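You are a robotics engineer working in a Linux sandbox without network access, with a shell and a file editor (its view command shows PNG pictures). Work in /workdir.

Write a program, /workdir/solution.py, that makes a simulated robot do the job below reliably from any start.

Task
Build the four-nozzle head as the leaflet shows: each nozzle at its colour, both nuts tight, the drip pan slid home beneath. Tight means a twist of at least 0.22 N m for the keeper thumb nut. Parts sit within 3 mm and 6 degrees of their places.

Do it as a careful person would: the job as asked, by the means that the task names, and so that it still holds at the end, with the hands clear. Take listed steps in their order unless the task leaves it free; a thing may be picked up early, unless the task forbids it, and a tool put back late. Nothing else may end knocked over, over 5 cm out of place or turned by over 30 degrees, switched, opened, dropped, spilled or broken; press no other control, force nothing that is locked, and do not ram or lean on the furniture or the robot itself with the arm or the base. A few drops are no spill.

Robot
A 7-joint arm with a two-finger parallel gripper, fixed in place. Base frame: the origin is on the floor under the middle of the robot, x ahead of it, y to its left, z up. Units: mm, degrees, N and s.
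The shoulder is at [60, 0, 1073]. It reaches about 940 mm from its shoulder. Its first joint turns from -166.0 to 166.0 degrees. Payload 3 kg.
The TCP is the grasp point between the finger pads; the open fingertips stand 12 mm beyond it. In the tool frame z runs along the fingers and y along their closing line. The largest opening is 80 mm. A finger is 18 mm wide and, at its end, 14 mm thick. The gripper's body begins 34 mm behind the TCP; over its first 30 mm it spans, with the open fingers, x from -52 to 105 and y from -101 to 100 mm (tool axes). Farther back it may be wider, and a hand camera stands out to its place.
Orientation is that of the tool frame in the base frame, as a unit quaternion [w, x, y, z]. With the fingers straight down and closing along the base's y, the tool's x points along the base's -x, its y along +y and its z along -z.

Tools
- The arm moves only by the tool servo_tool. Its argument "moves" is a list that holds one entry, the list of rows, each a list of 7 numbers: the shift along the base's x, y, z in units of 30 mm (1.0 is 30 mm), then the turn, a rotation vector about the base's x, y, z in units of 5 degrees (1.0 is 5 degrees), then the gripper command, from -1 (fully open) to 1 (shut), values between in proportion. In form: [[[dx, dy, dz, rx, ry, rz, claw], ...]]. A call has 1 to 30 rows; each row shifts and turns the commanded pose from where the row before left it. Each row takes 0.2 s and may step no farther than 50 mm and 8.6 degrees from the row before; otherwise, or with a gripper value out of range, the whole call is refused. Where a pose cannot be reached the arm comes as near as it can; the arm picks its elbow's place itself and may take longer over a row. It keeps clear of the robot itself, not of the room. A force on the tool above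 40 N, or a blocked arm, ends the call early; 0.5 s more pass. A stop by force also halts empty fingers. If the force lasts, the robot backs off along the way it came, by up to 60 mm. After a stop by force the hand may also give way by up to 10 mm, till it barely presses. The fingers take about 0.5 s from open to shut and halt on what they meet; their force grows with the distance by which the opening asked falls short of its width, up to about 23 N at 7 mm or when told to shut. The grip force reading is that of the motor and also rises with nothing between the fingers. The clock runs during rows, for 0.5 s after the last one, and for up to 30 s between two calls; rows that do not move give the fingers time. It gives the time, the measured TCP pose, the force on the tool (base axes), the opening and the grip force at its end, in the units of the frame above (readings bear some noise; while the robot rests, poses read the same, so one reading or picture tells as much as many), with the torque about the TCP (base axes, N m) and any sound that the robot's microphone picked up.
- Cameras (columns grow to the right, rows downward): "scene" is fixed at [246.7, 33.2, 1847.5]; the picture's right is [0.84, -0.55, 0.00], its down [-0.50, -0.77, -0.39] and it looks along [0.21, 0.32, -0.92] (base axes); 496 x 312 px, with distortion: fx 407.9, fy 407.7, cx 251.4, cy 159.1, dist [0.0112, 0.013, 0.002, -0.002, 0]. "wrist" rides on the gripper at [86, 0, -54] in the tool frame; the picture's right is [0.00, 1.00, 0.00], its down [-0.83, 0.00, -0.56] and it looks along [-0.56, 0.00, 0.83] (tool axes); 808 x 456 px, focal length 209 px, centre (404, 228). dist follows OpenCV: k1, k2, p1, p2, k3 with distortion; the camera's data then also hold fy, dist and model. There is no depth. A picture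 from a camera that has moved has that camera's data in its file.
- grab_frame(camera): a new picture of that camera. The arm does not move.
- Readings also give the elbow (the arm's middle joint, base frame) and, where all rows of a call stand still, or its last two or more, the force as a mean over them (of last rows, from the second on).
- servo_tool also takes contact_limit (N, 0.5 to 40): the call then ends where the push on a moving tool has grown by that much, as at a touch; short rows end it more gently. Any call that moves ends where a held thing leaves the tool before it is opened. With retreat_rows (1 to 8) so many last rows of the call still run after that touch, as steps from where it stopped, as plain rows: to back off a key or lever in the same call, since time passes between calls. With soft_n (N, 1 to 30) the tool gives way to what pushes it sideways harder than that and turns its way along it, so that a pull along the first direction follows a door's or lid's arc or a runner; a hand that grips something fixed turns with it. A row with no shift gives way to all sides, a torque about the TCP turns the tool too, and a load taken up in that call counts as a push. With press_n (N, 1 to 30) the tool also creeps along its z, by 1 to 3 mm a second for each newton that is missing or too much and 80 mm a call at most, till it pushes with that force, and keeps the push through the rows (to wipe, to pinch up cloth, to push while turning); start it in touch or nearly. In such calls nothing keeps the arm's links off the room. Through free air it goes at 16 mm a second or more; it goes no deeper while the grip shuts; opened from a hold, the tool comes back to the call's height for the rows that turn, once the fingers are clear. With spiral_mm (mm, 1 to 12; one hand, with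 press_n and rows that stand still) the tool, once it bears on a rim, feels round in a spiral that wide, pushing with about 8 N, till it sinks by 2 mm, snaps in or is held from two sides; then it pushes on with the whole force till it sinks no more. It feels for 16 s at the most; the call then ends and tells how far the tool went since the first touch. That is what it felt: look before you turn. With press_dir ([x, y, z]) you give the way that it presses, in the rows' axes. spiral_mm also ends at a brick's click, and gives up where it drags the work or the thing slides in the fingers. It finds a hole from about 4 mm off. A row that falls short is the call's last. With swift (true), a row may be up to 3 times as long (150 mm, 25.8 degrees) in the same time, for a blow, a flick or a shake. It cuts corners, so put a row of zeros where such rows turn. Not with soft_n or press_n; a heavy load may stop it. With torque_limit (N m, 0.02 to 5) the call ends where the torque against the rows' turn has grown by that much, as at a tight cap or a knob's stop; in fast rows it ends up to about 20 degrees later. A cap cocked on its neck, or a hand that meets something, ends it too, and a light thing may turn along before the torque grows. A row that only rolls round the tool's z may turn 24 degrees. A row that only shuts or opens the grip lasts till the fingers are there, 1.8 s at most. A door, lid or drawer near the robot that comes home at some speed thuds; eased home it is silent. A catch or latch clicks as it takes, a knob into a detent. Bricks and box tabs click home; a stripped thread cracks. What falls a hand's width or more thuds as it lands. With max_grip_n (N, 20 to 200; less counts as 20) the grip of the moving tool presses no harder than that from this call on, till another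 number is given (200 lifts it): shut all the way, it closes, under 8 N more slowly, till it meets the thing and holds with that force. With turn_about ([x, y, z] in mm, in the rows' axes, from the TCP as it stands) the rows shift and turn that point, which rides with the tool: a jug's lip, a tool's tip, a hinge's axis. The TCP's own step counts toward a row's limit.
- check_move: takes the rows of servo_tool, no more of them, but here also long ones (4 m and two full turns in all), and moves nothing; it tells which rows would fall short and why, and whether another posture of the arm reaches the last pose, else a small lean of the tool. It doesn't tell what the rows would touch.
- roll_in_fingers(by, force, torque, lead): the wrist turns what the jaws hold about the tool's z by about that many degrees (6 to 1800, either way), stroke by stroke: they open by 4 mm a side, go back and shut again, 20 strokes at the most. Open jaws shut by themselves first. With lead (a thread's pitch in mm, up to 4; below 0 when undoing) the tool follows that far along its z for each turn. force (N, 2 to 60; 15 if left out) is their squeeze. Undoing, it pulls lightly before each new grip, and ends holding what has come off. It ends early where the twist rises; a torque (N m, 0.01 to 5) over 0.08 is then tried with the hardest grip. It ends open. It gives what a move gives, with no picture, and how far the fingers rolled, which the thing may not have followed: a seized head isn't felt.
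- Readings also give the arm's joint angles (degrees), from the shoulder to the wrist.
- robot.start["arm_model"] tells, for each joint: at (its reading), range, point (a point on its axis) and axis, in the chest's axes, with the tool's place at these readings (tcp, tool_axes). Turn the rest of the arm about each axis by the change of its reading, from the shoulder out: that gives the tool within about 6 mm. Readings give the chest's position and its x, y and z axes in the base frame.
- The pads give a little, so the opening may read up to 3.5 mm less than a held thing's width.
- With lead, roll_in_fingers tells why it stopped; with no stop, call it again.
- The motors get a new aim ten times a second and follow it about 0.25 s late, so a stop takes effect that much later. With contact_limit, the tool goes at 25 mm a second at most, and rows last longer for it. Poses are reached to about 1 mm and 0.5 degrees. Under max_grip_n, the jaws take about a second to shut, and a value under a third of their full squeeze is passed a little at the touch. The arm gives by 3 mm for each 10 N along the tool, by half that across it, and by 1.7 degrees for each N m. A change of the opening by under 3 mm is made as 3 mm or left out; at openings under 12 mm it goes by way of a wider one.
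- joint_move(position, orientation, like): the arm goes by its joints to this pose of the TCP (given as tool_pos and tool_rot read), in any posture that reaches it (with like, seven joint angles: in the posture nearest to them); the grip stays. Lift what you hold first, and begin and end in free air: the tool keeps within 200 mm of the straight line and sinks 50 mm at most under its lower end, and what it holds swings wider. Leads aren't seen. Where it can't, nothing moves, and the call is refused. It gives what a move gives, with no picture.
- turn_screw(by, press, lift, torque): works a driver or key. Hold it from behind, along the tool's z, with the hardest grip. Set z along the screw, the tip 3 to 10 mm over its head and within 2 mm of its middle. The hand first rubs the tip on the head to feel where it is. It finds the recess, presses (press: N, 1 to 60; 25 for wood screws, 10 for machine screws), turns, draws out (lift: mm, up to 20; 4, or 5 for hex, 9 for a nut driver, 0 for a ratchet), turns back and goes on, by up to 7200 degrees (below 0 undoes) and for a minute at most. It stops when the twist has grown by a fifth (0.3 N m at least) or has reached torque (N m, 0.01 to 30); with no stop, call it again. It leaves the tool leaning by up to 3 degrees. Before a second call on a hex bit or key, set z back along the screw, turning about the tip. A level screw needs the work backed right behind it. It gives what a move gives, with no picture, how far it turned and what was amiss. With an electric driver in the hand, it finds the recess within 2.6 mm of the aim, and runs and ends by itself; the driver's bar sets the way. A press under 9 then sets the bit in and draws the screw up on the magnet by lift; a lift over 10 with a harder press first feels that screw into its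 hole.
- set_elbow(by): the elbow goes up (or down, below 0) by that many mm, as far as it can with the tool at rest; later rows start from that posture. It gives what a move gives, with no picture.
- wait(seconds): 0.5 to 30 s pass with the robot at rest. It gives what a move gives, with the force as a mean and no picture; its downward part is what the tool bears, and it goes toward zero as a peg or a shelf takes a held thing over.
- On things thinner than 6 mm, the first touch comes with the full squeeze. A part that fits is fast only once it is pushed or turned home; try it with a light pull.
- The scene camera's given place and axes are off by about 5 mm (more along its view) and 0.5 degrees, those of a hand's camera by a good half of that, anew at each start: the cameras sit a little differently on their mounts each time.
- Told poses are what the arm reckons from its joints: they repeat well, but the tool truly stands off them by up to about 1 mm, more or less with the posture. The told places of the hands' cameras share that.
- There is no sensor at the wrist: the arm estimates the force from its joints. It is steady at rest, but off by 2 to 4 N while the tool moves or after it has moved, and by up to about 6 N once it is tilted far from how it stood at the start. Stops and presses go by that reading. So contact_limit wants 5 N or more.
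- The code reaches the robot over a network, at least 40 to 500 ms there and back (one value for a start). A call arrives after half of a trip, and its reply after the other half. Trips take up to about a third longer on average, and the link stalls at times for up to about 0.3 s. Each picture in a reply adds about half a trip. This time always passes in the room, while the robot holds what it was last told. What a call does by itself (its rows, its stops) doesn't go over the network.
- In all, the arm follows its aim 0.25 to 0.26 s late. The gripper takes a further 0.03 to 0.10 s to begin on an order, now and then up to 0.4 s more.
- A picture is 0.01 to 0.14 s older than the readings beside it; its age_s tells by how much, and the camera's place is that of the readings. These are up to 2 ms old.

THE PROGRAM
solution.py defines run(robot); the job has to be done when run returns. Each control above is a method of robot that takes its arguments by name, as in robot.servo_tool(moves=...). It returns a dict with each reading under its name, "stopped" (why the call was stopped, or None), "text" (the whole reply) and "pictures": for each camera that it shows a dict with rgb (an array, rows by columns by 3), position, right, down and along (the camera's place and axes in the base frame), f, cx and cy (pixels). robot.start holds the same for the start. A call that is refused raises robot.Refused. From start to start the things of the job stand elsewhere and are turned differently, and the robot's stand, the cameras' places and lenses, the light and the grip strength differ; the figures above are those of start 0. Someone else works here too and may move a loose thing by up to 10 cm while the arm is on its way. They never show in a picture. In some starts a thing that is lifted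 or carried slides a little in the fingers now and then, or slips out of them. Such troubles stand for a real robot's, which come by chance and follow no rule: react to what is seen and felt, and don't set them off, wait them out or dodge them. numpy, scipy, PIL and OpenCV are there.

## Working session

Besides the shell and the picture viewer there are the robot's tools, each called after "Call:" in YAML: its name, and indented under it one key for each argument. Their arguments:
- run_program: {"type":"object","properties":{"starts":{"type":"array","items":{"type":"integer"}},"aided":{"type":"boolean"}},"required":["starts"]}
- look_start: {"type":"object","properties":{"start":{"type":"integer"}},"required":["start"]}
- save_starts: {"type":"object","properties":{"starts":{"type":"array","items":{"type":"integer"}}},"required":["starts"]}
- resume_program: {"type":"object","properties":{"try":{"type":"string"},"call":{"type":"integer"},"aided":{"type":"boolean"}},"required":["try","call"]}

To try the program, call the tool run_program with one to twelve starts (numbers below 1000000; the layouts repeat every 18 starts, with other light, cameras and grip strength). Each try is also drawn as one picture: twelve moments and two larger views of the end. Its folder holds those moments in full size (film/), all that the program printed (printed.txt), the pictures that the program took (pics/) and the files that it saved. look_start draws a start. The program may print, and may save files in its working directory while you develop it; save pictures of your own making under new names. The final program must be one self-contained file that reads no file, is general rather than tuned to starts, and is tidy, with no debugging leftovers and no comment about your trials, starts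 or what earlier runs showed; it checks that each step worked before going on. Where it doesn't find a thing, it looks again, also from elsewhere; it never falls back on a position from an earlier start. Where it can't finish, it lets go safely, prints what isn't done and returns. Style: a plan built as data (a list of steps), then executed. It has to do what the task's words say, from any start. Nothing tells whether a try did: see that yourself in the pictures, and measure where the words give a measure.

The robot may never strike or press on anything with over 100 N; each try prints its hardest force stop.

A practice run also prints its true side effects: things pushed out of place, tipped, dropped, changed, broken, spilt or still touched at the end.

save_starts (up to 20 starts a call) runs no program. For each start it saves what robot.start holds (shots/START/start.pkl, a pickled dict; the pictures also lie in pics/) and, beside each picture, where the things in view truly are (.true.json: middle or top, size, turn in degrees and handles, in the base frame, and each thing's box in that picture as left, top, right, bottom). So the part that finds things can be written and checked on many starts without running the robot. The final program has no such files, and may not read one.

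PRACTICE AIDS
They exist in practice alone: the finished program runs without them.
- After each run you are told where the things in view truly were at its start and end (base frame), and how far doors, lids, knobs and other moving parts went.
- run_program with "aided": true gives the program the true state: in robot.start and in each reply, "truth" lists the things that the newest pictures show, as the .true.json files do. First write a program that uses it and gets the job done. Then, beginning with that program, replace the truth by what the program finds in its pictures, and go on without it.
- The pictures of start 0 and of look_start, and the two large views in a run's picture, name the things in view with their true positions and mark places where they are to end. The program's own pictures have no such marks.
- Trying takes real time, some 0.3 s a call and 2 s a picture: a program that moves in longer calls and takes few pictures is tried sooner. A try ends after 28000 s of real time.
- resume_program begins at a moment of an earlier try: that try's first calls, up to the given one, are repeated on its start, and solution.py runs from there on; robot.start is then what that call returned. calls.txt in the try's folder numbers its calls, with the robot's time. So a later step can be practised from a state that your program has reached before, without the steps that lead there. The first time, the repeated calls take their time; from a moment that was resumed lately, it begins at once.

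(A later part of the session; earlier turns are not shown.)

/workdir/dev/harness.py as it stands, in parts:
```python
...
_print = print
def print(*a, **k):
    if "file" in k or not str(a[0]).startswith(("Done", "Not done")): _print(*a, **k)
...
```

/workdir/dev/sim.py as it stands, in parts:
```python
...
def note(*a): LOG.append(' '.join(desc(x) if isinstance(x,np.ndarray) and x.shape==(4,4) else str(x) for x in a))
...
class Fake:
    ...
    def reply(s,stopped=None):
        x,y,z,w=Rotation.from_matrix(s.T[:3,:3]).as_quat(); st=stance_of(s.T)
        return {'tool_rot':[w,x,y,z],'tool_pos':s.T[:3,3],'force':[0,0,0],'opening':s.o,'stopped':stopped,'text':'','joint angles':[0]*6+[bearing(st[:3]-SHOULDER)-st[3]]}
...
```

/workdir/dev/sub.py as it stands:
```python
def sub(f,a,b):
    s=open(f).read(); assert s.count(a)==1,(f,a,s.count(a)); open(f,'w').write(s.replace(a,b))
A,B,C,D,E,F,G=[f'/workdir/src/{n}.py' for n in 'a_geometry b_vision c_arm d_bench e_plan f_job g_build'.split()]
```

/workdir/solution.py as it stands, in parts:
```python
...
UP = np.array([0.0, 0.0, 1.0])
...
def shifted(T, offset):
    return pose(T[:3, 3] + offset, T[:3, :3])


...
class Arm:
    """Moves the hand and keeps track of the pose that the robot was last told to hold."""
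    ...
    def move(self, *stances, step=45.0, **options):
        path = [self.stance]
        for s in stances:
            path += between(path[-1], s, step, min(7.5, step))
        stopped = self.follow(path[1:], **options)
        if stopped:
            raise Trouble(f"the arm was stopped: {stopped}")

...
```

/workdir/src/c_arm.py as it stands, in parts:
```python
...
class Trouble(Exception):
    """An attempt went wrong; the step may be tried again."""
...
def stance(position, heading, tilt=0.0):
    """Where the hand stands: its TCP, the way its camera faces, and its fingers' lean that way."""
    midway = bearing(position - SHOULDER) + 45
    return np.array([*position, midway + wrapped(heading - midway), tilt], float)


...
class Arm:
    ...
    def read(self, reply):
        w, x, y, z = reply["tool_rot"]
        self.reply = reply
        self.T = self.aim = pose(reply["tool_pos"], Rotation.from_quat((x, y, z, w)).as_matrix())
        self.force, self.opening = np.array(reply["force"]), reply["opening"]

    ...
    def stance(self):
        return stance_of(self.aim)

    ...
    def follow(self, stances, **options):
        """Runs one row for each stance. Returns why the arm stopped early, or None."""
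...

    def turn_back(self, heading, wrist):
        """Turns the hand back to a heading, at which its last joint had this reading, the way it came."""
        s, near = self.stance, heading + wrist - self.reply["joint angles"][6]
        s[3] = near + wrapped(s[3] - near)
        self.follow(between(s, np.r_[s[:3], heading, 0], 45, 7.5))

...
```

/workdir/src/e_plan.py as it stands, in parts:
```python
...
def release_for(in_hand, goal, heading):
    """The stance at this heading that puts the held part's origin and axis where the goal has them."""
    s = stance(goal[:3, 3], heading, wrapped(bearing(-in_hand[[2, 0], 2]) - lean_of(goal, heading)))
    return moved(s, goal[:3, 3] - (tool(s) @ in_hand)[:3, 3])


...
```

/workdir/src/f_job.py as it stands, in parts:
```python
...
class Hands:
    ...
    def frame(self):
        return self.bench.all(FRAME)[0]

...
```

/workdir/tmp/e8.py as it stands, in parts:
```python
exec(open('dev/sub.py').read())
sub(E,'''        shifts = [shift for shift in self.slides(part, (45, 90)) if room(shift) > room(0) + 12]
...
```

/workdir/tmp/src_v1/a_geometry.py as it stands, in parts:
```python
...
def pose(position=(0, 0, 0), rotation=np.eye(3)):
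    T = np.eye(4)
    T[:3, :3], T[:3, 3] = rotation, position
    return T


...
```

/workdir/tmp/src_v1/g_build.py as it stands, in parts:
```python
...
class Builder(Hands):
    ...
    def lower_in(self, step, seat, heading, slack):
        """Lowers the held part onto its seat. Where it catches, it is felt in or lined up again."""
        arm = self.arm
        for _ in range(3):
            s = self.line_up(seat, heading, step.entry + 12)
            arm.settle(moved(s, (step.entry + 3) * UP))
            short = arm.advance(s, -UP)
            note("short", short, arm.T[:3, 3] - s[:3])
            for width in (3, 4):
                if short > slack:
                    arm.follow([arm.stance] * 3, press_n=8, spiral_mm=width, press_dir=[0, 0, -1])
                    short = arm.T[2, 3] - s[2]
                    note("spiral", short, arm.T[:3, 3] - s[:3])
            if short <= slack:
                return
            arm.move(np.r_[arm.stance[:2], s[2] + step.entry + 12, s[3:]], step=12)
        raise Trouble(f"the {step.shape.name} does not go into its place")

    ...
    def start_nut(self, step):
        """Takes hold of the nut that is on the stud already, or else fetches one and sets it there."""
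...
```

Call:
resume_program:
  try: "039_start3014"
  call: 303

```text
start 3014: the program ran to its end; ended at 554 s after 15 calls; force stops 0; side effects: nh nut is still touched; picture: runs/040_start3014/film.png
truly, at the start (base frame, mm): drip pan middle [530.0, -50.0, 751.0], turned -93.0 degrees; guide bush middle [803.0, -54.0, 752.0], turned 7.0 degrees; yellow trial nozzle middle [614.0, 325.0, 812.0], turned -126.0 degrees; guide bush middle [650.0, -151.0, 752.0], turned 109.0 degrees; red trial nozzle middle [672.0, 406.0, 812.0], turned -126.0 degrees; guide bush middle [826.0, 31.0, 752.0], turned 124.0 degrees; green trial nozzle middle [584.0, 285.0, 812.0], turned -126.0 degrees; guide bush middle [580.0, -338.0, 752.0], turned 114.0 degrees; blue trial nozzle middle [643.0, 366.0, 812.0], turned -126.0 degrees; keeper bar middle [483.0, 313.0, 745.0], turned -86.0 degrees; orange spacer middle [576.0, -229.0, 748.0], turned -76.0 degrees; orange spacer middle [813.0, 194.0, 748.0], turned 154.0 degrees; keeper thumb nut middle [759.0, -152.0, 752.0], turned -62.0 degrees; keeper thumb nut middle [820.0, -301.0, 752.0], turned -138.0 degrees
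truly, at the end (base frame, mm): drip pan middle [693.0, 100.0, 761.0], turned -90.0 degrees; yellow trial nozzle middle [711.0, 190.0, 852.0], turned -141.0 degrees; red trial nozzle middle [711.0, 130.0, 852.0], turned -145.0 degrees; green trial nozzle middle [711.0, 70.0, 852.0], turned -153.0 degrees; blue trial nozzle middle [711.0, 11.0, 852.0], turned -158.0 degrees; keeper bar middle [709.0, 101.0, 870.0], turned -90.0 degrees; orange spacer middle [710.0, 244.0, 858.0], turned 49.0 degrees; keeper thumb nut middle [710.0, 245.0, 895.0], turned -145.0 degrees; keeper thumb nut middle [820.0, -301.0, 752.0], turned -138.0 degrees; nozzle caddy middle [628.0, 345.0, 780.0], turned -126.0 degrees; leaflet middle [1032.0, 38.0, 873.0], turned -107.0 degrees
start [712.9 245.7 909.9] aim [712.9 245.7 909.9] F [-2.2 -0.6  2.8] [0.06, -0.19, 0.11] o 32.5 j7 24.5 None []
pull rose 1.0 [712.6 245.6 910.9] aim [712.9 245.7 913.9] F [-1.2 -0.2 -0.6] [0.15, -0.2, 0.13] o 32.5 j7 24.5 None []
back [712.7 245.6 909.8] aim [712.9 245.7 909.9] F [-2.2 -0.4  3. ] [0.04, -0.13, 0.13] o 32.5 j7 24.5 None []
turned 50 [713.1 245.5 909.8] aim [713.1 245.5 909.8] F [-0.6 -1.   4.3] [0.03, -0.09, 0.06] o 32.5 j7 71.0 None []
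pull rose 0.7 [712.5 245.4 910.5] aim [713.1 245.5 913.8] F [-0.1  0.5 -0.7] [0.04, -0.06, 0.0] o 32.5 j7 70.9 None []
back [712.9 245.5 909.9] aim [713.1 245.5 909.8] F [-1.8 -0.3  4.8] [-0.03, 0.04, 0.04] o 32.5 j7 70.8 None []
turned 50 [713.  245.5 909.9] aim [713.  245.5 909.9] F [ 0.6 -1.4  5.3] [0.15, -0.18, 0.04] o 32.5 j7 117.1 None []
pull rose 0.8 [712.6 245.7 910.7] aim [713.  245.5 913.9] F [ 0.  -0.8  0.3] [0.2, -0.13, 0.07] o 32.5 j7 117.1 None []
back [712.8 245.6 909.8] aim [713.  245.5 909.9] F [-1.8 -1.3  4.6] [0.18, -0.08, 0.05] o 32.5 j7 117.0 None []
spiral [710.  245.  908.5] aim [710.  245.  908.5] F [-0.6 -1.5  1.9] [0.25, -0.07, 0.13] o 32.5 j7 116.3 stopped in row 3: it sank and bears again, or is held from two sides; the commanded pose is now the measured one ['the tool went since the first touch: [-3.1, -0.9, -1.1]']
pull rose 4.3 [710.  245.  912.8] aim [710.  245.  912.5] F [-1.1 -1.3  0.9] [0.29, -0.15, 0.1] o 32.5 j7 116.4 None []
back [709.7 244.9 908.6] aim [710.  245.  908.5] F [-2.5 -2.1  3.5] [0.25, -0.28, 0.18] o 32.5 j7 116.3 None []
```

```bash
cd /workdir; cat src/*.py dev/harness.py > solution.py; cat >> solution.py <<'EOF'
def run(robot):
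    arm = Arm(robot); arm.claw = 0.0
    arm.aim = shifted(arm.aim, -2.75 * UP)
    def show(tag): _print(tag, arm.T[:3,3], 'aim', arm.aim[:3,3], 'F', arm.force, arm.reply['wrist_torque'], 'o', arm.opening, 'j7', arm.reply['joint angles'][6], str(arm.reply['stopped'])[:40], [l for l in arm.reply['text'].split('\n') if 'heard' in l or 'since' in l])
    def pull():
        low = arm.stance; z = arm.T[2,3]; top = np.r_[low[:2], z + 3.5, low[3:]]
        arm.move(top, step=2); show(f'pull rose {arm.T[2,3]-z:.1f}')
        arm.move(low, step=2); show('back')
    show('start'); pull()
    for k in range(4):
        arm.move(arm.stance - (0,0,0,30,0)); show('turned 30'); pull()
EOF
```

```text
(no output)
```

Call:
resume_program:
  try: "039_start3013"
  call: 309

```text
start 3013: the program ran to its end; ended at 439 s after 14 calls; force stops 0; side effects: nh nut is still touched; picture: runs/041_start3013/film.png
truly, at the start (base frame, mm): drip pan middle [504.0, -310.0, 751.0], turned -81.0 degrees; guide bush middle [795.0, -368.0, 752.0], turned 149.0 degrees; yellow trial nozzle middle [541.0, 304.0, 812.0], turned -111.0 degrees; guide bush middle [480.0, 98.0, 752.0], turned -18.0 degrees; red trial nozzle middle [576.0, 397.0, 812.0], turned -111.0 degrees; guide bush middle [678.0, -248.0, 752.0], turned 157.0 degrees; green trial nozzle middle [523.0, 257.0, 812.0], turned -111.0 degrees; guide bush middle [779.0, -52.0, 752.0], turned 80.0 degrees; blue trial nozzle middle [558.0, 351.0, 812.0], turned -111.0 degrees; keeper bar middle [750.0, 541.0, 745.0], turned 177.0 degrees; orange spacer middle [525.0, -34.0, 748.0], turned 46.0 degrees; orange spacer middle [531.0, 61.0, 748.0], turned -126.0 degrees; keeper thumb nut middle [807.0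, -281.0, 752.0], turned 6.0 degrees; keeper thumb nut middle [696.0, -388.0, 752.0], turned 16.0 degrees; nozzle caddy middle [549.0, 327.0, 780.0], turned -111.0 degrees
truly, at the end (base frame, mm): drip pan middle [643.0, 50.0, 761.0], turned -90.0 degrees; yellow trial nozzle middle [660.0, 141.0, 852.0], turned -128.0 degrees; guide bush middle [660.0, 140.0, 848.0], turned -32.0 degrees; red trial nozzle middle [661.0, 80.0, 852.0], turned -149.0 degrees; green trial nozzle middle [660.0, 21.0, 852.0], turned -140.0 degrees; blue trial nozzle middle [660.0, -39.0, 852.0], turned -146.0 degrees; keeper bar middle [659.0, 50.0, 870.0], turned -90.0 degrees; orange spacer middle [661.0, 195.0, 858.0], turned 109.0 degrees; keeper thumb nut middle [807.0, -281.0, 752.0], turned 6.0 degrees; keeper thumb nut middle [660.0, 195.0, 895.0], turned -74.0 degrees; nozzle caddy middle [549.0, 327.0, 780.0], turned -111.0 degrees; leaflet middle [966.0, -33.0, 873.0], turned -89.0 degrees
start [659.8 195.9 909.2] aim [659.8  195.9  906.45] F [-4.2 -2.4  8.1] [0.01, 0.09, -0.06] o 32.7 j7 -4.3 None []
pull rose 3.6 [659.7 196.1 912.8] aim [659.8 195.9 912.7] F [-0.2 -1.4  0.5] [0.19, 0.09, -0.05] o 32.7 j7 -4.1 None []
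back [659.5 195.9 909.2] aim [659.8  195.9  906.45] F [-6.2 -2.6  8.4] [0.18, 0.03, 0.08] o 32.7 j7 -4.4 None []
turned 30 [659.7 195.9 909.2] aim [659.8  195.9  906.45] F [-7.8 -2.7  7.7] [0.16, -0.24, 0.14] o 32.7 j7 22.9 None []
pull rose 3.4 [659.7 196.1 912.6] aim [659.8 195.9 912.7] F [-2.  -1.7  0.1] [0.17, -0.18, 0.02] o 32.7 j7 23.1 None []
back [659.7 195.8 909.2] aim [659.8  195.9  906.45] F [-5.3 -1.9  7.9] [0.29, -0.31, 0.16] o 32.7 j7 22.9 None []
turned 30 [659.3 196.5 908.6] aim [659.8  195.9  906.45] F [-9.  -0.3  6.3] [0.07, -0.24, 0.08] o 32.9 j7 50.3 None []
pull rose 2.5 [659.9 196.5 911.1] aim [659.8 195.9 912.1] F [-1.5 -0.6 -0.6] [0.06, -0.12, -0.04] o 32.7 j7 50.4 None []
back [659.7 196.2 908.9] aim [659.8  195.9  906.45] F [-4.2 -0.2  6.8] [0.05, -0.23, -0.09] o 32.7 j7 50.2 None []
turned 30 [659.6 196.5 908.5] aim [659.8  195.9  906.45] F [-0.4 -1.4  3.7] [0.2, 0.08, -0.07] o 32.7 j7 78.1 None []
pull rose 0.0 [659.6 196.5 908.5] aim [659.8 195.9 912. ] F [ 1.8 -1.7 -8.4] [0.22, 0.0, -0.08] o 32.7 j7 78.1 None []
back [659.6 196.5 908.5] aim [659.8  195.9  906.45] F [-1.6 -2.   2.5] [0.19, 0.11, -0.07] o 32.7 j7 78.1 None []
turned 30 [659.9 196.4 908.4] aim [659.8  195.9  906.45] F [-3.5 -2.5  1.7] [0.19, -0.07, 0.01] o 32.7 j7 105.9 None []
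pull rose 0.0 [659.9 196.4 908.4] aim [659.8 195.9 911.9] F [-0.3 -2.5 -9.4] [0.23, -0.16, 0.0] o 32.7 j7 105.9 None []
back [659.9 196.4 908.4] aim [659.8  195.9  906.45] F [-3.5 -2.8  1.7] [0.18, -0.06, 0.0] o 32.7 j7 105.9 None []
```

```bash
cd /workdir; python - <<'EOF'
import re,glob,numpy as np
tot=[];j7=[]
for f in sorted(glob.glob('/workdir/runs/03[89]_*/log.txt')):
    for blk in open(f).read().split('STEP screw')[1:]:
        r=[float(x) for x in re.findall(r'fingers rolled: (\S+)',blk)]
        if r:
            tot.append(sum(r)); pre=blk.split('roll_in_fingers')[0]
            j7.append(int(re.findall(r'j \[(.*?)\]',pre)[-1].split()[-1]))
print(sorted(map(int,tot))); print(sorted(j7))
EOF
grep -n "def start_nut" -A32 src/g_build.py
```

```text
[2171, 2171, 2171, 2171, 2171, 2171, 2171, 2171, 2171, 2171, 2171, 2171, 2171, 2171, 2171, 2171, 2171, 2171, 2171, 2171, 2171, 2172, 2172, 2172, 2178, 2181, 2181, 2182, 2187, 2187, 2192, 2213, 2213, 2248, 2264, 2271, 2271, 2274, 2274, 2274, 2291, 2294, 2299, 2304, 2318, 2363, 2629]
[-48, -14, -13, -13, -13, -12, -12, -11, -11, -10, -9, -9, -9, -9, -8, -8, -8, -8, -8, -7, -7, -6, -4, -3, -3, -2, -2, 1, 2, 3, 7, 7, 7, 9, 9, 12, 12, 19, 20, 21, 21, 21, 23, 24, 24, 25, 30]
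138:    def start_nut(self, step):
139-        """Takes hold of the nut that is on the stud already, or else fetches one and sets it there."""
140-        stud = (self.frame.T @ step.seat)[:3, 3]
141-        for nut in self.bench.loose(NUT):
142-            if apart(nut.middle, stud) < 5:
143-                point, opening = apply(nut.T, GRIPS[NUT].point), GRIPS[NUT].width + SLACK
144-                return self.pick(nut, max((stance(point, heading) for heading in HEADINGS),
145-                                          key=lambda s: self.planner.worth(s, opening, HOVER, point)))
146-        self.lower_in(step._replace(entry=2), *self.take_for(step, shifted(step.seat, 8 * UP)), slack=3.5)
147-        if np.linalg.norm(apply(self.in_hand, GRIPS[NUT].point)) > 4 or abs(self.arm.stance[4]) > 3.5:
148-            raise Trouble("the thumb nut has slid too far in the fingers")
149-
150-    def screw_on(self, step):
151-        """Rolls a nut down its stud till it is tight."""
152-        arm = self.arm
153-        self.start_nut(step)
154-        nut, self.part = self.part, None
155-        nut.T = self.frame.T @ step.seat
156-        self.bench.lose(nut)
157-        heading, wrist = arm.stance[3], arm.reply["joint angles"][6]
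158-        for _ in range(5):
159-            if stopped := arm.call("roll_in_fingers", by=720, force=15, torque=TIGHT, lead=THREAD_PITCH):
160-                break
161-        arm.grip(max(arm.opening, GRIPS[NUT].width + 12))
162-        arm.rise(HOVER)
163-        arm.turn_back(heading, wrist)
164-        if "torque asked for" not in (stopped or ""):
165-            raise Trouble("the thumb nut is not tight yet")
166-        self.accept(step, nut, [arm.look()])
167-
168-    def persist(self, action, *arguments):
169-        """Tries an action again and again, setting things right after each trouble."""
170-        for attempt in range(ATTEMPTS):
```

```bash
cd /workdir; grep -h "spiral_mm" runs/0[23]*/log.txt | sed 's/.*\] stopped/stopped/; s/[-0-9.]\+/N/g' | cut -c1-170 | sort | uniq -c | sort -rn | head -6
python - <<'EOF'
exec(open('dev/sub.py').read())
sub(G,'''    def screw_on(self, step):
        """Rolls a nut down its stud till it is tight."""
        arm = self.arm
        self.start_nut(step)
''','''    def catch_thread(self):
        """Turns the held nut back and forth on the stud's tip till a light pull shows it to be fast."""
        arm, heading = self.arm, self.arm.stance[3]
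        for width in (0, 3, 4):
            if width:
                arm.feel_in(width)
            level, origin = arm.T[2, 3], (arm.aim @ self.in_hand)[:3, 3]
            pressed = pose(origin + (level - 2.5 - arm.aim[2, 3]) * UP)
            arm.move(*(release_for(self.in_hand, pressed, heading + back) for back in (0, 30, 60, 90, 60, 30, 0)))
            level, s = arm.T[2, 3], arm.stance
            arm.move(np.r_[s[:2], level + 3.5, s[3:]], step=2)
            fast = arm.T[2, 3] < level + 1.2
            note("thread", width, arm.T[2, 3] - level, arm.force)
            arm.move(np.r_[s[:2], level - 1, s[3:]], step=2)
            if fast:
                return
        raise Trouble("the thumb nut does not catch the thread")

    def screw_on(self, step):
        """Rolls a nut down its stud till it is tight."""
        arm = self.arm
        self.start_nut(step)
        if (arm.T @ self.in_hand - self.frame.T @ step.seat)[2, 3] > 4:
            self.catch_thread()
''')
sub(G,"                    arm.follow([arm.stance] * 3, press_n=8, spiral_mm=width, press_dir=[0, 0, -1])\n","                    arm.feel_in(width)\n")
sub(C,'''    def turn_back(self, heading, wrist):''','''    def feel_in(self, width):
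        """Presses down lightly and feels round for a hole, in a spiral this wide."""
        self.follow([self.stance] * 3, press_n=8, spiral_mm=width, press_dir=[0, 0, -1])

    def turn_back(self, heading, wrist):''')
EOF
grep -n "class Fake\|def \|^class" dev/sim.py | head -30
```

```text
     81 stopped in row N: it sank and bears again, or is held from two sides; the commanded pose is now the measured one
      4   #N Nr {'press_n': N, 'spiral_mm': N, 'press_dir': [N, N, N]} t N [N, N, N] F [N, N, N] o N N j [N N  N  N  N] the tool went since the first touch: [N, N, N] stops so fa
      2   #N Nr {'press_n': N, 'spiral_mm': N, 'press_dir': [N, N, N]} t N [N, N, N] F [N, N, N] o N N j [N N  N  N   N] the tool went since the first touch: [N, N, N] stops so f
      1   #N Nr {'press_n': N, 'spiral_mm': N, 'press_dir': [N, N, N]} t N [N, N, N] F [N, N, N] o N N j [N N   N  N N] the tool went since the first touch: [N, N, N]
      1   #N Nr {'press_n': N, 'spiral_mm': N, 'press_dir': [N, N, N]} t N [N, N, N] F [N, N, N] o N N j [ N N  N  N N] the tool went since the first touch: [N, N, N]
      1   #N Nr {'press_n': N, 'spiral_mm': N, 'press_dir': [N, N, N]} t N [N, N, N] F [N, N, N] o N N j [ N N  N   N N] the tool went since the first touch: [N, N, N]
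5:def note(*a): LOG.append(' '.join(desc(x) if isinstance(x,np.ndarray) and x.shape==(4,4) else str(x) for x in a))
6:def checkpoint(*a): pass
11:def layout(seed):
19:        def put(shape,pool,jit,yaw,gap,rmax):
30:class Fake:
32:    def __init__(s): s.T=tool(stance(np.array([126,373,1100.]),0)); s.o=80.; s.rows=0; s.start=s.reply(); s.H=None
33:    def reply(s,stopped=None):
36:    def servo_tool(s,moves,**k):
42:    def roll_in_fingers(s,**k): s.T=shifted(s.T,-8*UP); s.o=51; s.width=0; return s.reply('torque asked for')
43:def fit(shape,T,*a,**k): return Fit(T,1.0,100)
44:class Sim(Builder):
45:    def __init__(s,b,rng,nudge):
50:    def restock(s):
57:    def pick(s,part,grasp,exactly=True,slack=16):
66:        def g(o): s.arm.robot.width=GRIPS[part.shape].width; grip(o)
68:        def h(o): s.arm.robot.width=0; grip(o)
70:    def check_hold(s,view): s.part.T=view.tool@s.in_hand; return 0
71:    def look_at(s,step): return []
72:def one(seed,nudge=0.0,verbose=False):
86:def plan_view(H,name='a'):
```

```bash
cd /workdir && wc -l src/*.py && cat src/c_arm.py
```

```text
  344 src/a_geometry.py
  241 src/b_vision.py
  157 src/c_arm.py
  218 src/d_bench.py
  317 src/e_plan.py
  318 src/f_job.py
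  255 src/g_build.py
 1850 total
# ---------------------------------------------------------------- the arm

class Trouble(Exception):
    """An attempt went wrong; the step may be tried again."""


class Dropped(Trouble):
    """The part has left the fingers."""


def stance(position, heading, tilt=0.0):
    """Where the hand stands: its TCP, the way its camera faces, and its fingers' lean that way."""
    midway = bearing(position - SHOULDER) + 45
    return np.array([*position, midway + wrapped(heading - midway), tilt], float)


def tool(s):
    return pose(s[:3], turn("z", s[3]) @ turn("y", 180 - s[4]))


def stance_of(T):
    heading = bearing(T[:3, 1]) - 90
    return stance(T[:3, 3], heading, bearing((-T[2, 2], T[:3, 2] @ towards(heading))))


def moved(s, offset):
    return s + np.r_[offset, 0, 0]


def between(a, b, step, degrees):
    """Evenly spaced stances from just after a up to b."""
    n = max(1.0, np.linalg.norm(b[:3] - a[:3]) / step, np.linalg.norm(b[3:] - a[3:]) / degrees)
    return list(np.linspace(a, b, int(np.ceil(n)) + 1)[1:])


def wrist_of(s):
    """The wrist's pose with the elbow up, and how much room the joints then have (1 is ample)."""
    pointing = tool(s)[:3, 2]
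    flange = s[:3] - 207 * pointing - SHOULDER
    azimuth = bearing(flange)
    radial = towards(azimuth)
    outward = unit(radial - (radial @ pointing) * pointing)
    span = flange - 88 * outward
    length = np.linalg.norm(span)
    bend = np.degrees(np.arccos(min(1, (length ** 2 + 393 ** 2 - 327 ** 2) / (2 * 393 * length)))) + 12
    wrist_bend = bearing((span @ radial, span[2])) - bend - bearing((pointing @ radial, pointing[2]))
    room = min((712 - length) / 25, (length - 208) / 60, (wrapped(wrist_bend) + 24) / 20,
               (156 - abs(s[3] - azimuth - 45)) / 20)
    return pose(SHOULDER + span, np.c_[outward, pointing, np.cross(outward, pointing)]), room


class Arm:
    """Moves the hand and keeps track of the pose that the robot was last told to hold."""

    def __init__(self, robot):
        self.robot, self.claw, self.mount = robot, 80.0, np.eye(4)
        self.read(robot.start)

    def read(self, reply):
        w, x, y, z = reply["tool_rot"]
        self.reply = reply
        self.T = self.aim = pose(reply["tool_pos"], Rotation.from_quat((x, y, z, w)).as_matrix())
        self.force, self.opening = np.array(reply["force"]), reply["opening"]

    @property
    def stance(self):
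        return stance_of(self.aim)

    def call(self, control, **arguments):
        try:
            self.read(getattr(self.robot, control)(**arguments))
        except self.robot.Refused as refusal:
            raise Trouble(f"the robot refused a move: {refusal}") from refusal
        return self.reply["stopped"]

    def follow(self, stances, **options):
        """Runs one row for each stance. Returns why the arm stopped early, or None."""
        for first in range(0, len(stances), 30):
            rows, aim = [], self.aim
            for s in stances[first:first + 30]:
                T = tool(s)
                spin = Rotation.from_matrix(T[:3, :3] @ aim[:3, :3].T).as_rotvec(degrees=True)
                rows.append([*((T[:3, 3] - aim[:3, 3]) / 30).tolist(), *(spin / 5).tolist(), 1 - self.claw / 40])
                aim = T
            stopped = self.call("servo_tool", moves=[rows], **options)
            if stopped and "left the tool" in stopped:
                raise Dropped("the part slipped out of the fingers")
            if stopped or "out of reach" in self.reply["text"]:
                return stopped or "out of reach"
            if "press_n" not in options:
                self.aim = aim
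        return None

    def move(self, *stances, step=45.0, **options):
        path = [self.stance]
        for s in stances:
            path += between(path[-1], s, step, min(7.5, step))
        stopped = self.follow(path[1:], **options)
        if stopped:
            raise Trouble(f"the arm was stopped: {stopped}")

    def rise(self, height):
        self.move(moved(self.stance, height * UP), step=18)

    def settle(self, s):
        """Goes to a stance slowly, and makes up for what the arm still stands off it."""
        self.move(s, step=3)
        error = s[:3] - self.T[:3, 3]
        if 0.7 < np.linalg.norm(error) < 4:
            self.aim = shifted(self.aim, -0.7 * error)
            self.move(s, step=3)

    def reckon(self):
        """In free air: starts anew from the measured pose, should the aim have strayed from it."""
        if np.linalg.norm(self.aim[:3, 3] - self.T[:3, 3]) > 1.8:
            self.aim = self.T

    def advance(self, s, way):
        """Goes gently to a stance, and along the way a little past it, till the hand bears on something.

        Returns how far short of the stance that was.
        """
        if not self.follow(between(self.stance, moved(s, -1.5 * way), 8, 5), contact_limit=12):
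            free = self.force
            for depth in (0.5, 2.0, 3.5, 5.0):
                self.move(moved(s, depth * way), step=2)
                note("advance", depth, (self.aim[:3, 3] - self.T[:3, 3]) @ way, (free - self.force) @ way)
                if (self.aim[:3, 3] - self.T[:3, 3]) @ way > 1.0 or (free - self.force) @ way > 5:
                    break
        return float((s[:3] - self.T[:3, 3]) @ way)

    def feel_in(self, width):
        """Presses down lightly and feels round for a hole, in a spiral this wide."""
        self.follow([self.stance] * 3, press_n=8, spiral_mm=width, press_dir=[0, 0, -1])

    def turn_back(self, heading, wrist):
        """Turns the hand back to a heading, at which its last joint had this reading, the way it came."""
        s, near = self.stance, heading + wrist - self.reply["joint angles"][6]
        s[3] = near + wrapped(s[3] - near)
        self.follow(between(s, np.r_[s[:3], heading, 0], 45, 7.5))

    def ease(self):
        """Takes the load off whatever the hand bears on."""
        self.move(np.r_[self.T[:3, 3], self.stance[3:]], step=3)

    def grip(self, opening):
        self.claw = float(np.clip(opening, 0, 80))
        self.follow([self.stance])

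    def look(self):
        picture = self.robot.grab_frame(camera="wrist")["pictures"]["wrist"]
        return View(picture, self.opening, self.mount)

    def scene(self):
        return View(self.robot.grab_frame(camera="scene")["pictures"]["scene"])
```

```bash
cd /workdir && cat src/g_build.py
```

```text
# ---------------------------------------------------------------- building the head

# seat: the part's pose on the frame. entry: how far above its seat it begins to fit.
Step = namedtuple("Step", "title action shape seat entry")
ATTEMPTS = 8
THREAD_PITCH, TIGHT = 1.25, 0.35
PAN_ENTRY, HANDLE_END, NOZZLE_SEAT = -56.0, -64.0, 120.0


class Builder(Hands):
    """Carries out the steps and checks each of them."""

    def line_up(self, seat, heading, rise):
        """Holds the part so far over its seat, measuring both from there. Returns the stance at the seat."""
        frame = self.frame.T
        for _ in range(4):
            s = release_for(self.in_hand, frame @ seat, heading)
            self.travel(moved(s, rise * UP))
            view = self.arm.look()
            slide = self.check_hold(view)
            if slide is None:
                raise Trouble(f"the {self.part.shape.name} can't be made out in the fingers")
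            near = fit(FRAME, frame, [view], (2, 2, 1, 0, 0, 0.3), self.bench.blocks(self.frame), (3, 2, 1.5))
            note("near", (inverse(self.frame.T) @ near.T)[:3, 3], near.support, near.count)
            if near.support > SURE:
                frame = near.T
            s = release_for(self.in_hand, frame @ seat, heading)
            if any(self.bench.clearance(moved(s, h * UP), self.arm.opening + 6, [self.part]) < -1
                   for h in (2, 20, rise)):
                break
            if slide < 3:
                return s
        raise Trouble(f"the {self.part.shape.name} has slid too far in the fingers")

    def take_for(self, step, seat):
        """Fetches the step's part, unless it is still in hand. Returns its seat and the hand's heading there."""
        goal = self.frame.T @ seat
        if isinstance(step.shape, Turned):
            places = [(goal, self.facing + turned) for turned in sorted(wrapped(HEADINGS), key=abs)]
        else:
            places = [(goal @ flat(0, 0, turned, 0), None) for turned in ((0,) if step.shape is PAN else (0, 180))]
        goal, heading = self.fetch(step.shape, places, step.entry + 12)
        return inverse(self.frame.T) @ goal, heading

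    def lower_in(self, step, seat, heading, slack):
        """Lowers the held part onto its seat. Where it catches, it is felt in or lined up again."""
        arm = self.arm
        for _ in range(3):
            s = self.line_up(seat, heading, step.entry + 12)
            arm.settle(moved(s, (step.entry + 3) * UP))
            short = arm.advance(s, -UP)
            note("short", short, arm.T[:3, 3] - s[:3])
            for width in (3, 4):
                if short > slack:
                    arm.feel_in(width)
                    short = arm.T[2, 3] - s[2]
                    note("spiral", short, arm.T[:3, 3] - s[:3])
            if short <= slack:
                return
            arm.move(np.r_[arm.stance[:2], s[2] + step.entry + 12, s[3:]], step=12)
        raise Trouble(f"the {step.shape.name} does not go into its place")

    def over_seat(self, step, views, heights=(0,)):
        """The pose in which the pictures show the step's part on its seat or straight over it, or None."""
        seat = self.frame.T @ step.seat
        others = self.bench.blocks(*(t for t in self.bench.all(step.shape) if apart(t.T[:3, 3], seat[:3, 3]) < 30))
        spin = 30 if step.shape is NUT else 0 if isinstance(step.shape, Turned) else 1
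        fits = [fit(step.shape, shifted(seat @ turned, z * UP), views, (2, 2, 3, 0, 0, spin), others)
                for z in heights for turned in step.shape.spins]
        best = max(fits, key=lambda found: found.support * (found.count > 15))
        note("seated", step.shape.name, (inverse(seat) @ best.T)[:3, 3], best.support, best.count)
        seen = best.support > SURE and best.count > 15
        return best.T if seen and apart(best.T[:3, 3], seat[:3, 3]) < 2.5 else None

    def seated(self, step, T):
        return T is not None and np.linalg.norm((T - self.frame.T @ step.seat)[:3, 3]) < 2.5

    def accept(self, step, part, views):
        """Books a part as built in, if the pictures, or else a second look, show it in its place."""
        self.bench.lose(part)
        if not (self.seated(step, self.over_seat(step, views))
                or self.seated(step, self.over_seat(step, self.look_at(step)))):
            raise Trouble(f"the {step.shape.name} is not seen in its place")
        self.bench.lost.remove(part)
        self.bench.things.append(Thing(step.shape, self.frame.T @ step.seat, loose=False))

    def look_at(self, step):
        x, _, z = step.seat[:3, 3] + step.shape.high * UP
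        at, tilt = ((x, -90, 90), 0) if step.shape is PAN else ((x, -10, z + 45), 0)
        return self.views_from(self.facing_frame([(at, turned, tilt) for turned in (-25, 25)]))

    def insert(self, step):
        self.lower_in(step, *self.take_for(step, step.seat), slack=6.5)
        self.accept(step, self.release(), [self.arm.look()])

    def slide_in(self, step):
        """Sets the pan between its rails, slides it in by its handle and pushes it the last of the way."""
        arm, bench, inward = self.arm, self.bench, self.frame.T[:3, 1]
        self.restock()
        for part in [thing for thing in bench.things if thing.shape in GRIPS and thing.shape is not PAN]:
            if bench.gap(APRON, self.frame.T, bench.others(part)) < 3 and not self.shift(part):
                raise Trouble(f"the {part.shape.name} lies in the pan's way")
        self.lower_in(step, *self.take_for(step, pose((0, PAN_ENTRY, PLATE_TOP))), slack=2.5)
        arm.ease()
        start = moved(arm.stance, 0.3 * UP)
        travel = max(d for d in range(0, 46, 2) if d == 0 or
                     self.bench.clearance(moved(start, d * inward + 4 * UP), 24, [self.part]) > 4)
        if arm.follow(between(start, moved(start, travel * inward), 5, 5), contact_limit=15):
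            arm.move(start, step=8)
            raise Trouble("the drip pan catches on its way in")
        pan = self.part
        pan.T = arm.T @ self.in_hand
        arm.grip(24)
        self.part = None
        end = apply(pan.T, (0, HANDLE_END, 0))
        pushing = stance(end * (1, 1, 0) + (TABLE + PLATE_TOP + 18) * UP - 10.6 * inward, self.facing, 8)
        arm.move(moved(arm.stance, -10 * inward), moved(pushing, -8 * inward), step=10)
        arm.grip(0)
        left = (apply(self.frame.T @ step.seat, (0, HANDLE_END, 0)) - end) @ inward
        short = arm.advance(moved(pushing, left * inward), inward)
        note("pan", travel, left, short)
        pan.T = shifted(pan.T, (left - short) * inward)
        arm.move(moved(arm.stance, -18 * inward), moved(arm.stance, 45 * UP - 22 * inward), step=12)
        arm.grip(60)
        self.accept(step, pan, [arm.look()])

    def make_room(self, step):
        """Moves aside the parts that the fingers could not take any more with the nozzles in the frame."""
        self.restock()
        later = copy.copy(self.bench)
        standing = [Thing(nozzle, self.frame.T @ pose((x, 0, NOZZLE_SEAT)))
                    for nozzle, x in zip(NOZZLES.values(), HOLES)]
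        for part in [thing for shape in (SPACER, KEEPER, NUT) for thing in self.bench.loose(shape)]:
            later.things = self.bench.things + standing
            if not Planner(later).removal(part):
                self.shift(part)

    def start_nut(self, step):
        """Takes hold of the nut that is on the stud already, or else fetches one and sets it there."""
        stud = (self.frame.T @ step.seat)[:3, 3]
        for nut in self.bench.loose(NUT):
            if apart(nut.middle, stud) < 5:
                point, opening = apply(nut.T, GRIPS[NUT].point), GRIPS[NUT].width + SLACK
                return self.pick(nut, max((stance(point, heading) for heading in HEADINGS),
                                          key=lambda s: self.planner.worth(s, opening, HOVER, point)))
        self.lower_in(step._replace(entry=2), *self.take_for(step, shifted(step.seat, 8 * UP)), slack=3.5)
        if np.linalg.norm(apply(self.in_hand, GRIPS[NUT].point)) > 4 or abs(self.arm.stance[4]) > 3.5:
            raise Trouble("the thumb nut has slid too far in the fingers")

    def catch_thread(self):
        """Turns the held nut back and forth on the stud's tip till a light pull shows it to be fast."""
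        arm, heading = self.arm, self.arm.stance[3]
        for width in (0, 3, 4):
            if width:
                arm.feel_in(width)
            level, origin = arm.T[2, 3], (arm.aim @ self.in_hand)[:3, 3]
            pressed = pose(origin + (level - 2.5 - arm.aim[2, 3]) * UP)
            arm.move(*(release_for(self.in_hand, pressed, heading + back) for back in (0, 30, 60, 90, 60, 30, 0)))
            level, s = arm.T[2, 3], arm.stance
            arm.move(np.r_[s[:2], level + 3.5, s[3:]], step=2)
            fast = arm.T[2, 3] < level + 1.2
            note("thread", width, arm.T[2, 3] - level, arm.force)
            arm.move(np.r_[s[:2], level - 1, s[3:]], step=2)
            if fast:
                return
        raise Trouble("the thumb nut does not catch the thread")

    def screw_on(self, step):
        """Rolls a nut down its stud till it is tight."""
        arm = self.arm
        self.start_nut(step)
        if (arm.T @ self.in_hand - self.frame.T @ step.seat)[2, 3] > 4:
            self.catch_thread()
        nut, self.part = self.part, None
        nut.T = self.frame.T @ step.seat
        self.bench.lose(nut)
        heading, wrist = arm.stance[3], arm.reply["joint angles"][6]
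        for _ in range(5):
            if stopped := arm.call("roll_in_fingers", by=720, force=15, torque=TIGHT, lead=THREAD_PITCH):
                break
        arm.grip(max(arm.opening, GRIPS[NUT].width + 12))
        arm.rise(HOVER)
        arm.turn_back(heading, wrist)
        if "torque asked for" not in (stopped or ""):
            raise Trouble("the thumb nut is not tight yet")
        self.accept(step, nut, [arm.look()])

    def persist(self, action, *arguments):
        """Tries an action again and again, setting things right after each trouble."""
        for attempt in range(ATTEMPTS):
            try:
                if attempt:
                    self.let_go()
                self.untwist()
                return action(*arguments)
            except Trouble as trouble:
                print(f"Trouble: {trouble}")
                note("TROUBLE", trouble)
                last = trouble
        raise last

    def carry_out(self, step):
        """Does a step. If its part was lost over its seat, that is the first place to look for it."""
        for part in list(self.bench.lost):
            if part.shape is step.shape and apart(part.T[:3, 3], (self.frame.T @ step.seat)[:3, 3]) < 25:
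                T = self.over_seat(step, self.look_at(step), range(0, step.entry + 1, 4))
                if T is not None:
                    done = self.seated(step, T) and step.shape is not NUT
                    self.bench.lost.remove(part)
                    self.bench.things.append(Thing(step.shape, T, loose=not done))
                    if done:
                        return
        step.action(self, step)

    def stand_clear(self):
        azimuth = bearing(self.arm.T[:3, 3] - SHOULDER)
        self.travel(stance(around(400, azimuth, OVERVIEW - 40), azimuth), 80.0)


def make_plan(holes, colours):
    """The leaflet's steps, given the hole of each colour and the order in which to take the nozzles."""
    return [
        Step("slide the drip pan home", Builder.slide_in, PAN, pose((0, 3, PLATE_TOP)), 16),
        *(Step(f"seat guide bush {i}", Builder.insert, BUSH, pose((x, 0, 96)), 14)
          for i, x in enumerate(HOLES, 1)),
        Step("make room around the frame", Builder.make_room, None, None, None),
        *(Step(f"put the {colour} nozzle in at its mark", Builder.insert, NOZZLES[colour],
               pose((holes[colour], 0, NOZZLE_SEAT)), 72) for colour in colours),
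        *(Step(f"put spacer {i} on its stud", Builder.insert, SPACER, pose((x, 0, BRIDGE_TOP)), 35)
          for i, x in enumerate(STUDS, 1)),
        Step("lay the keeper bar over the nozzles", Builder.insert, KEEPER, pose((0, 0, 125)), 51),
        *(Step(f"screw thumb nut {i} tight", Builder.screw_on, NUT, pose((x, 0, 135)), 10)
          for i, x in enumerate(STUDS, 1)),
    ]


def run(robot):
    builder, steps = Builder(robot), None
    try:
        builder.persist(builder.survey)
        holes = builder.persist(builder.read_marks)
        reach = {thing.shape: apart(thing.middle, SHOULDER) for thing in builder.bench.things}
        steps = make_plan(holes, sorted(holes, key=lambda colour: reach.get(NOZZLES[colour], np.inf)))
        while steps:
            note("STEP", steps[0].title); checkpoint(builder, holes, steps)
            builder.persist(builder.carry_out, steps[0])
            print(f"Done: {steps.pop(0).title}")
    except Trouble as trouble:
        print(f"Stopped: {trouble}")
        print("Not done:", "; ".join(step.title for step in steps) if steps else "the whole job")
    for action in (builder.let_go, builder.stand_clear):
        try:
            action()
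        except Trouble as trouble:
            print(f"Trouble in clearing away: {trouble}")
```

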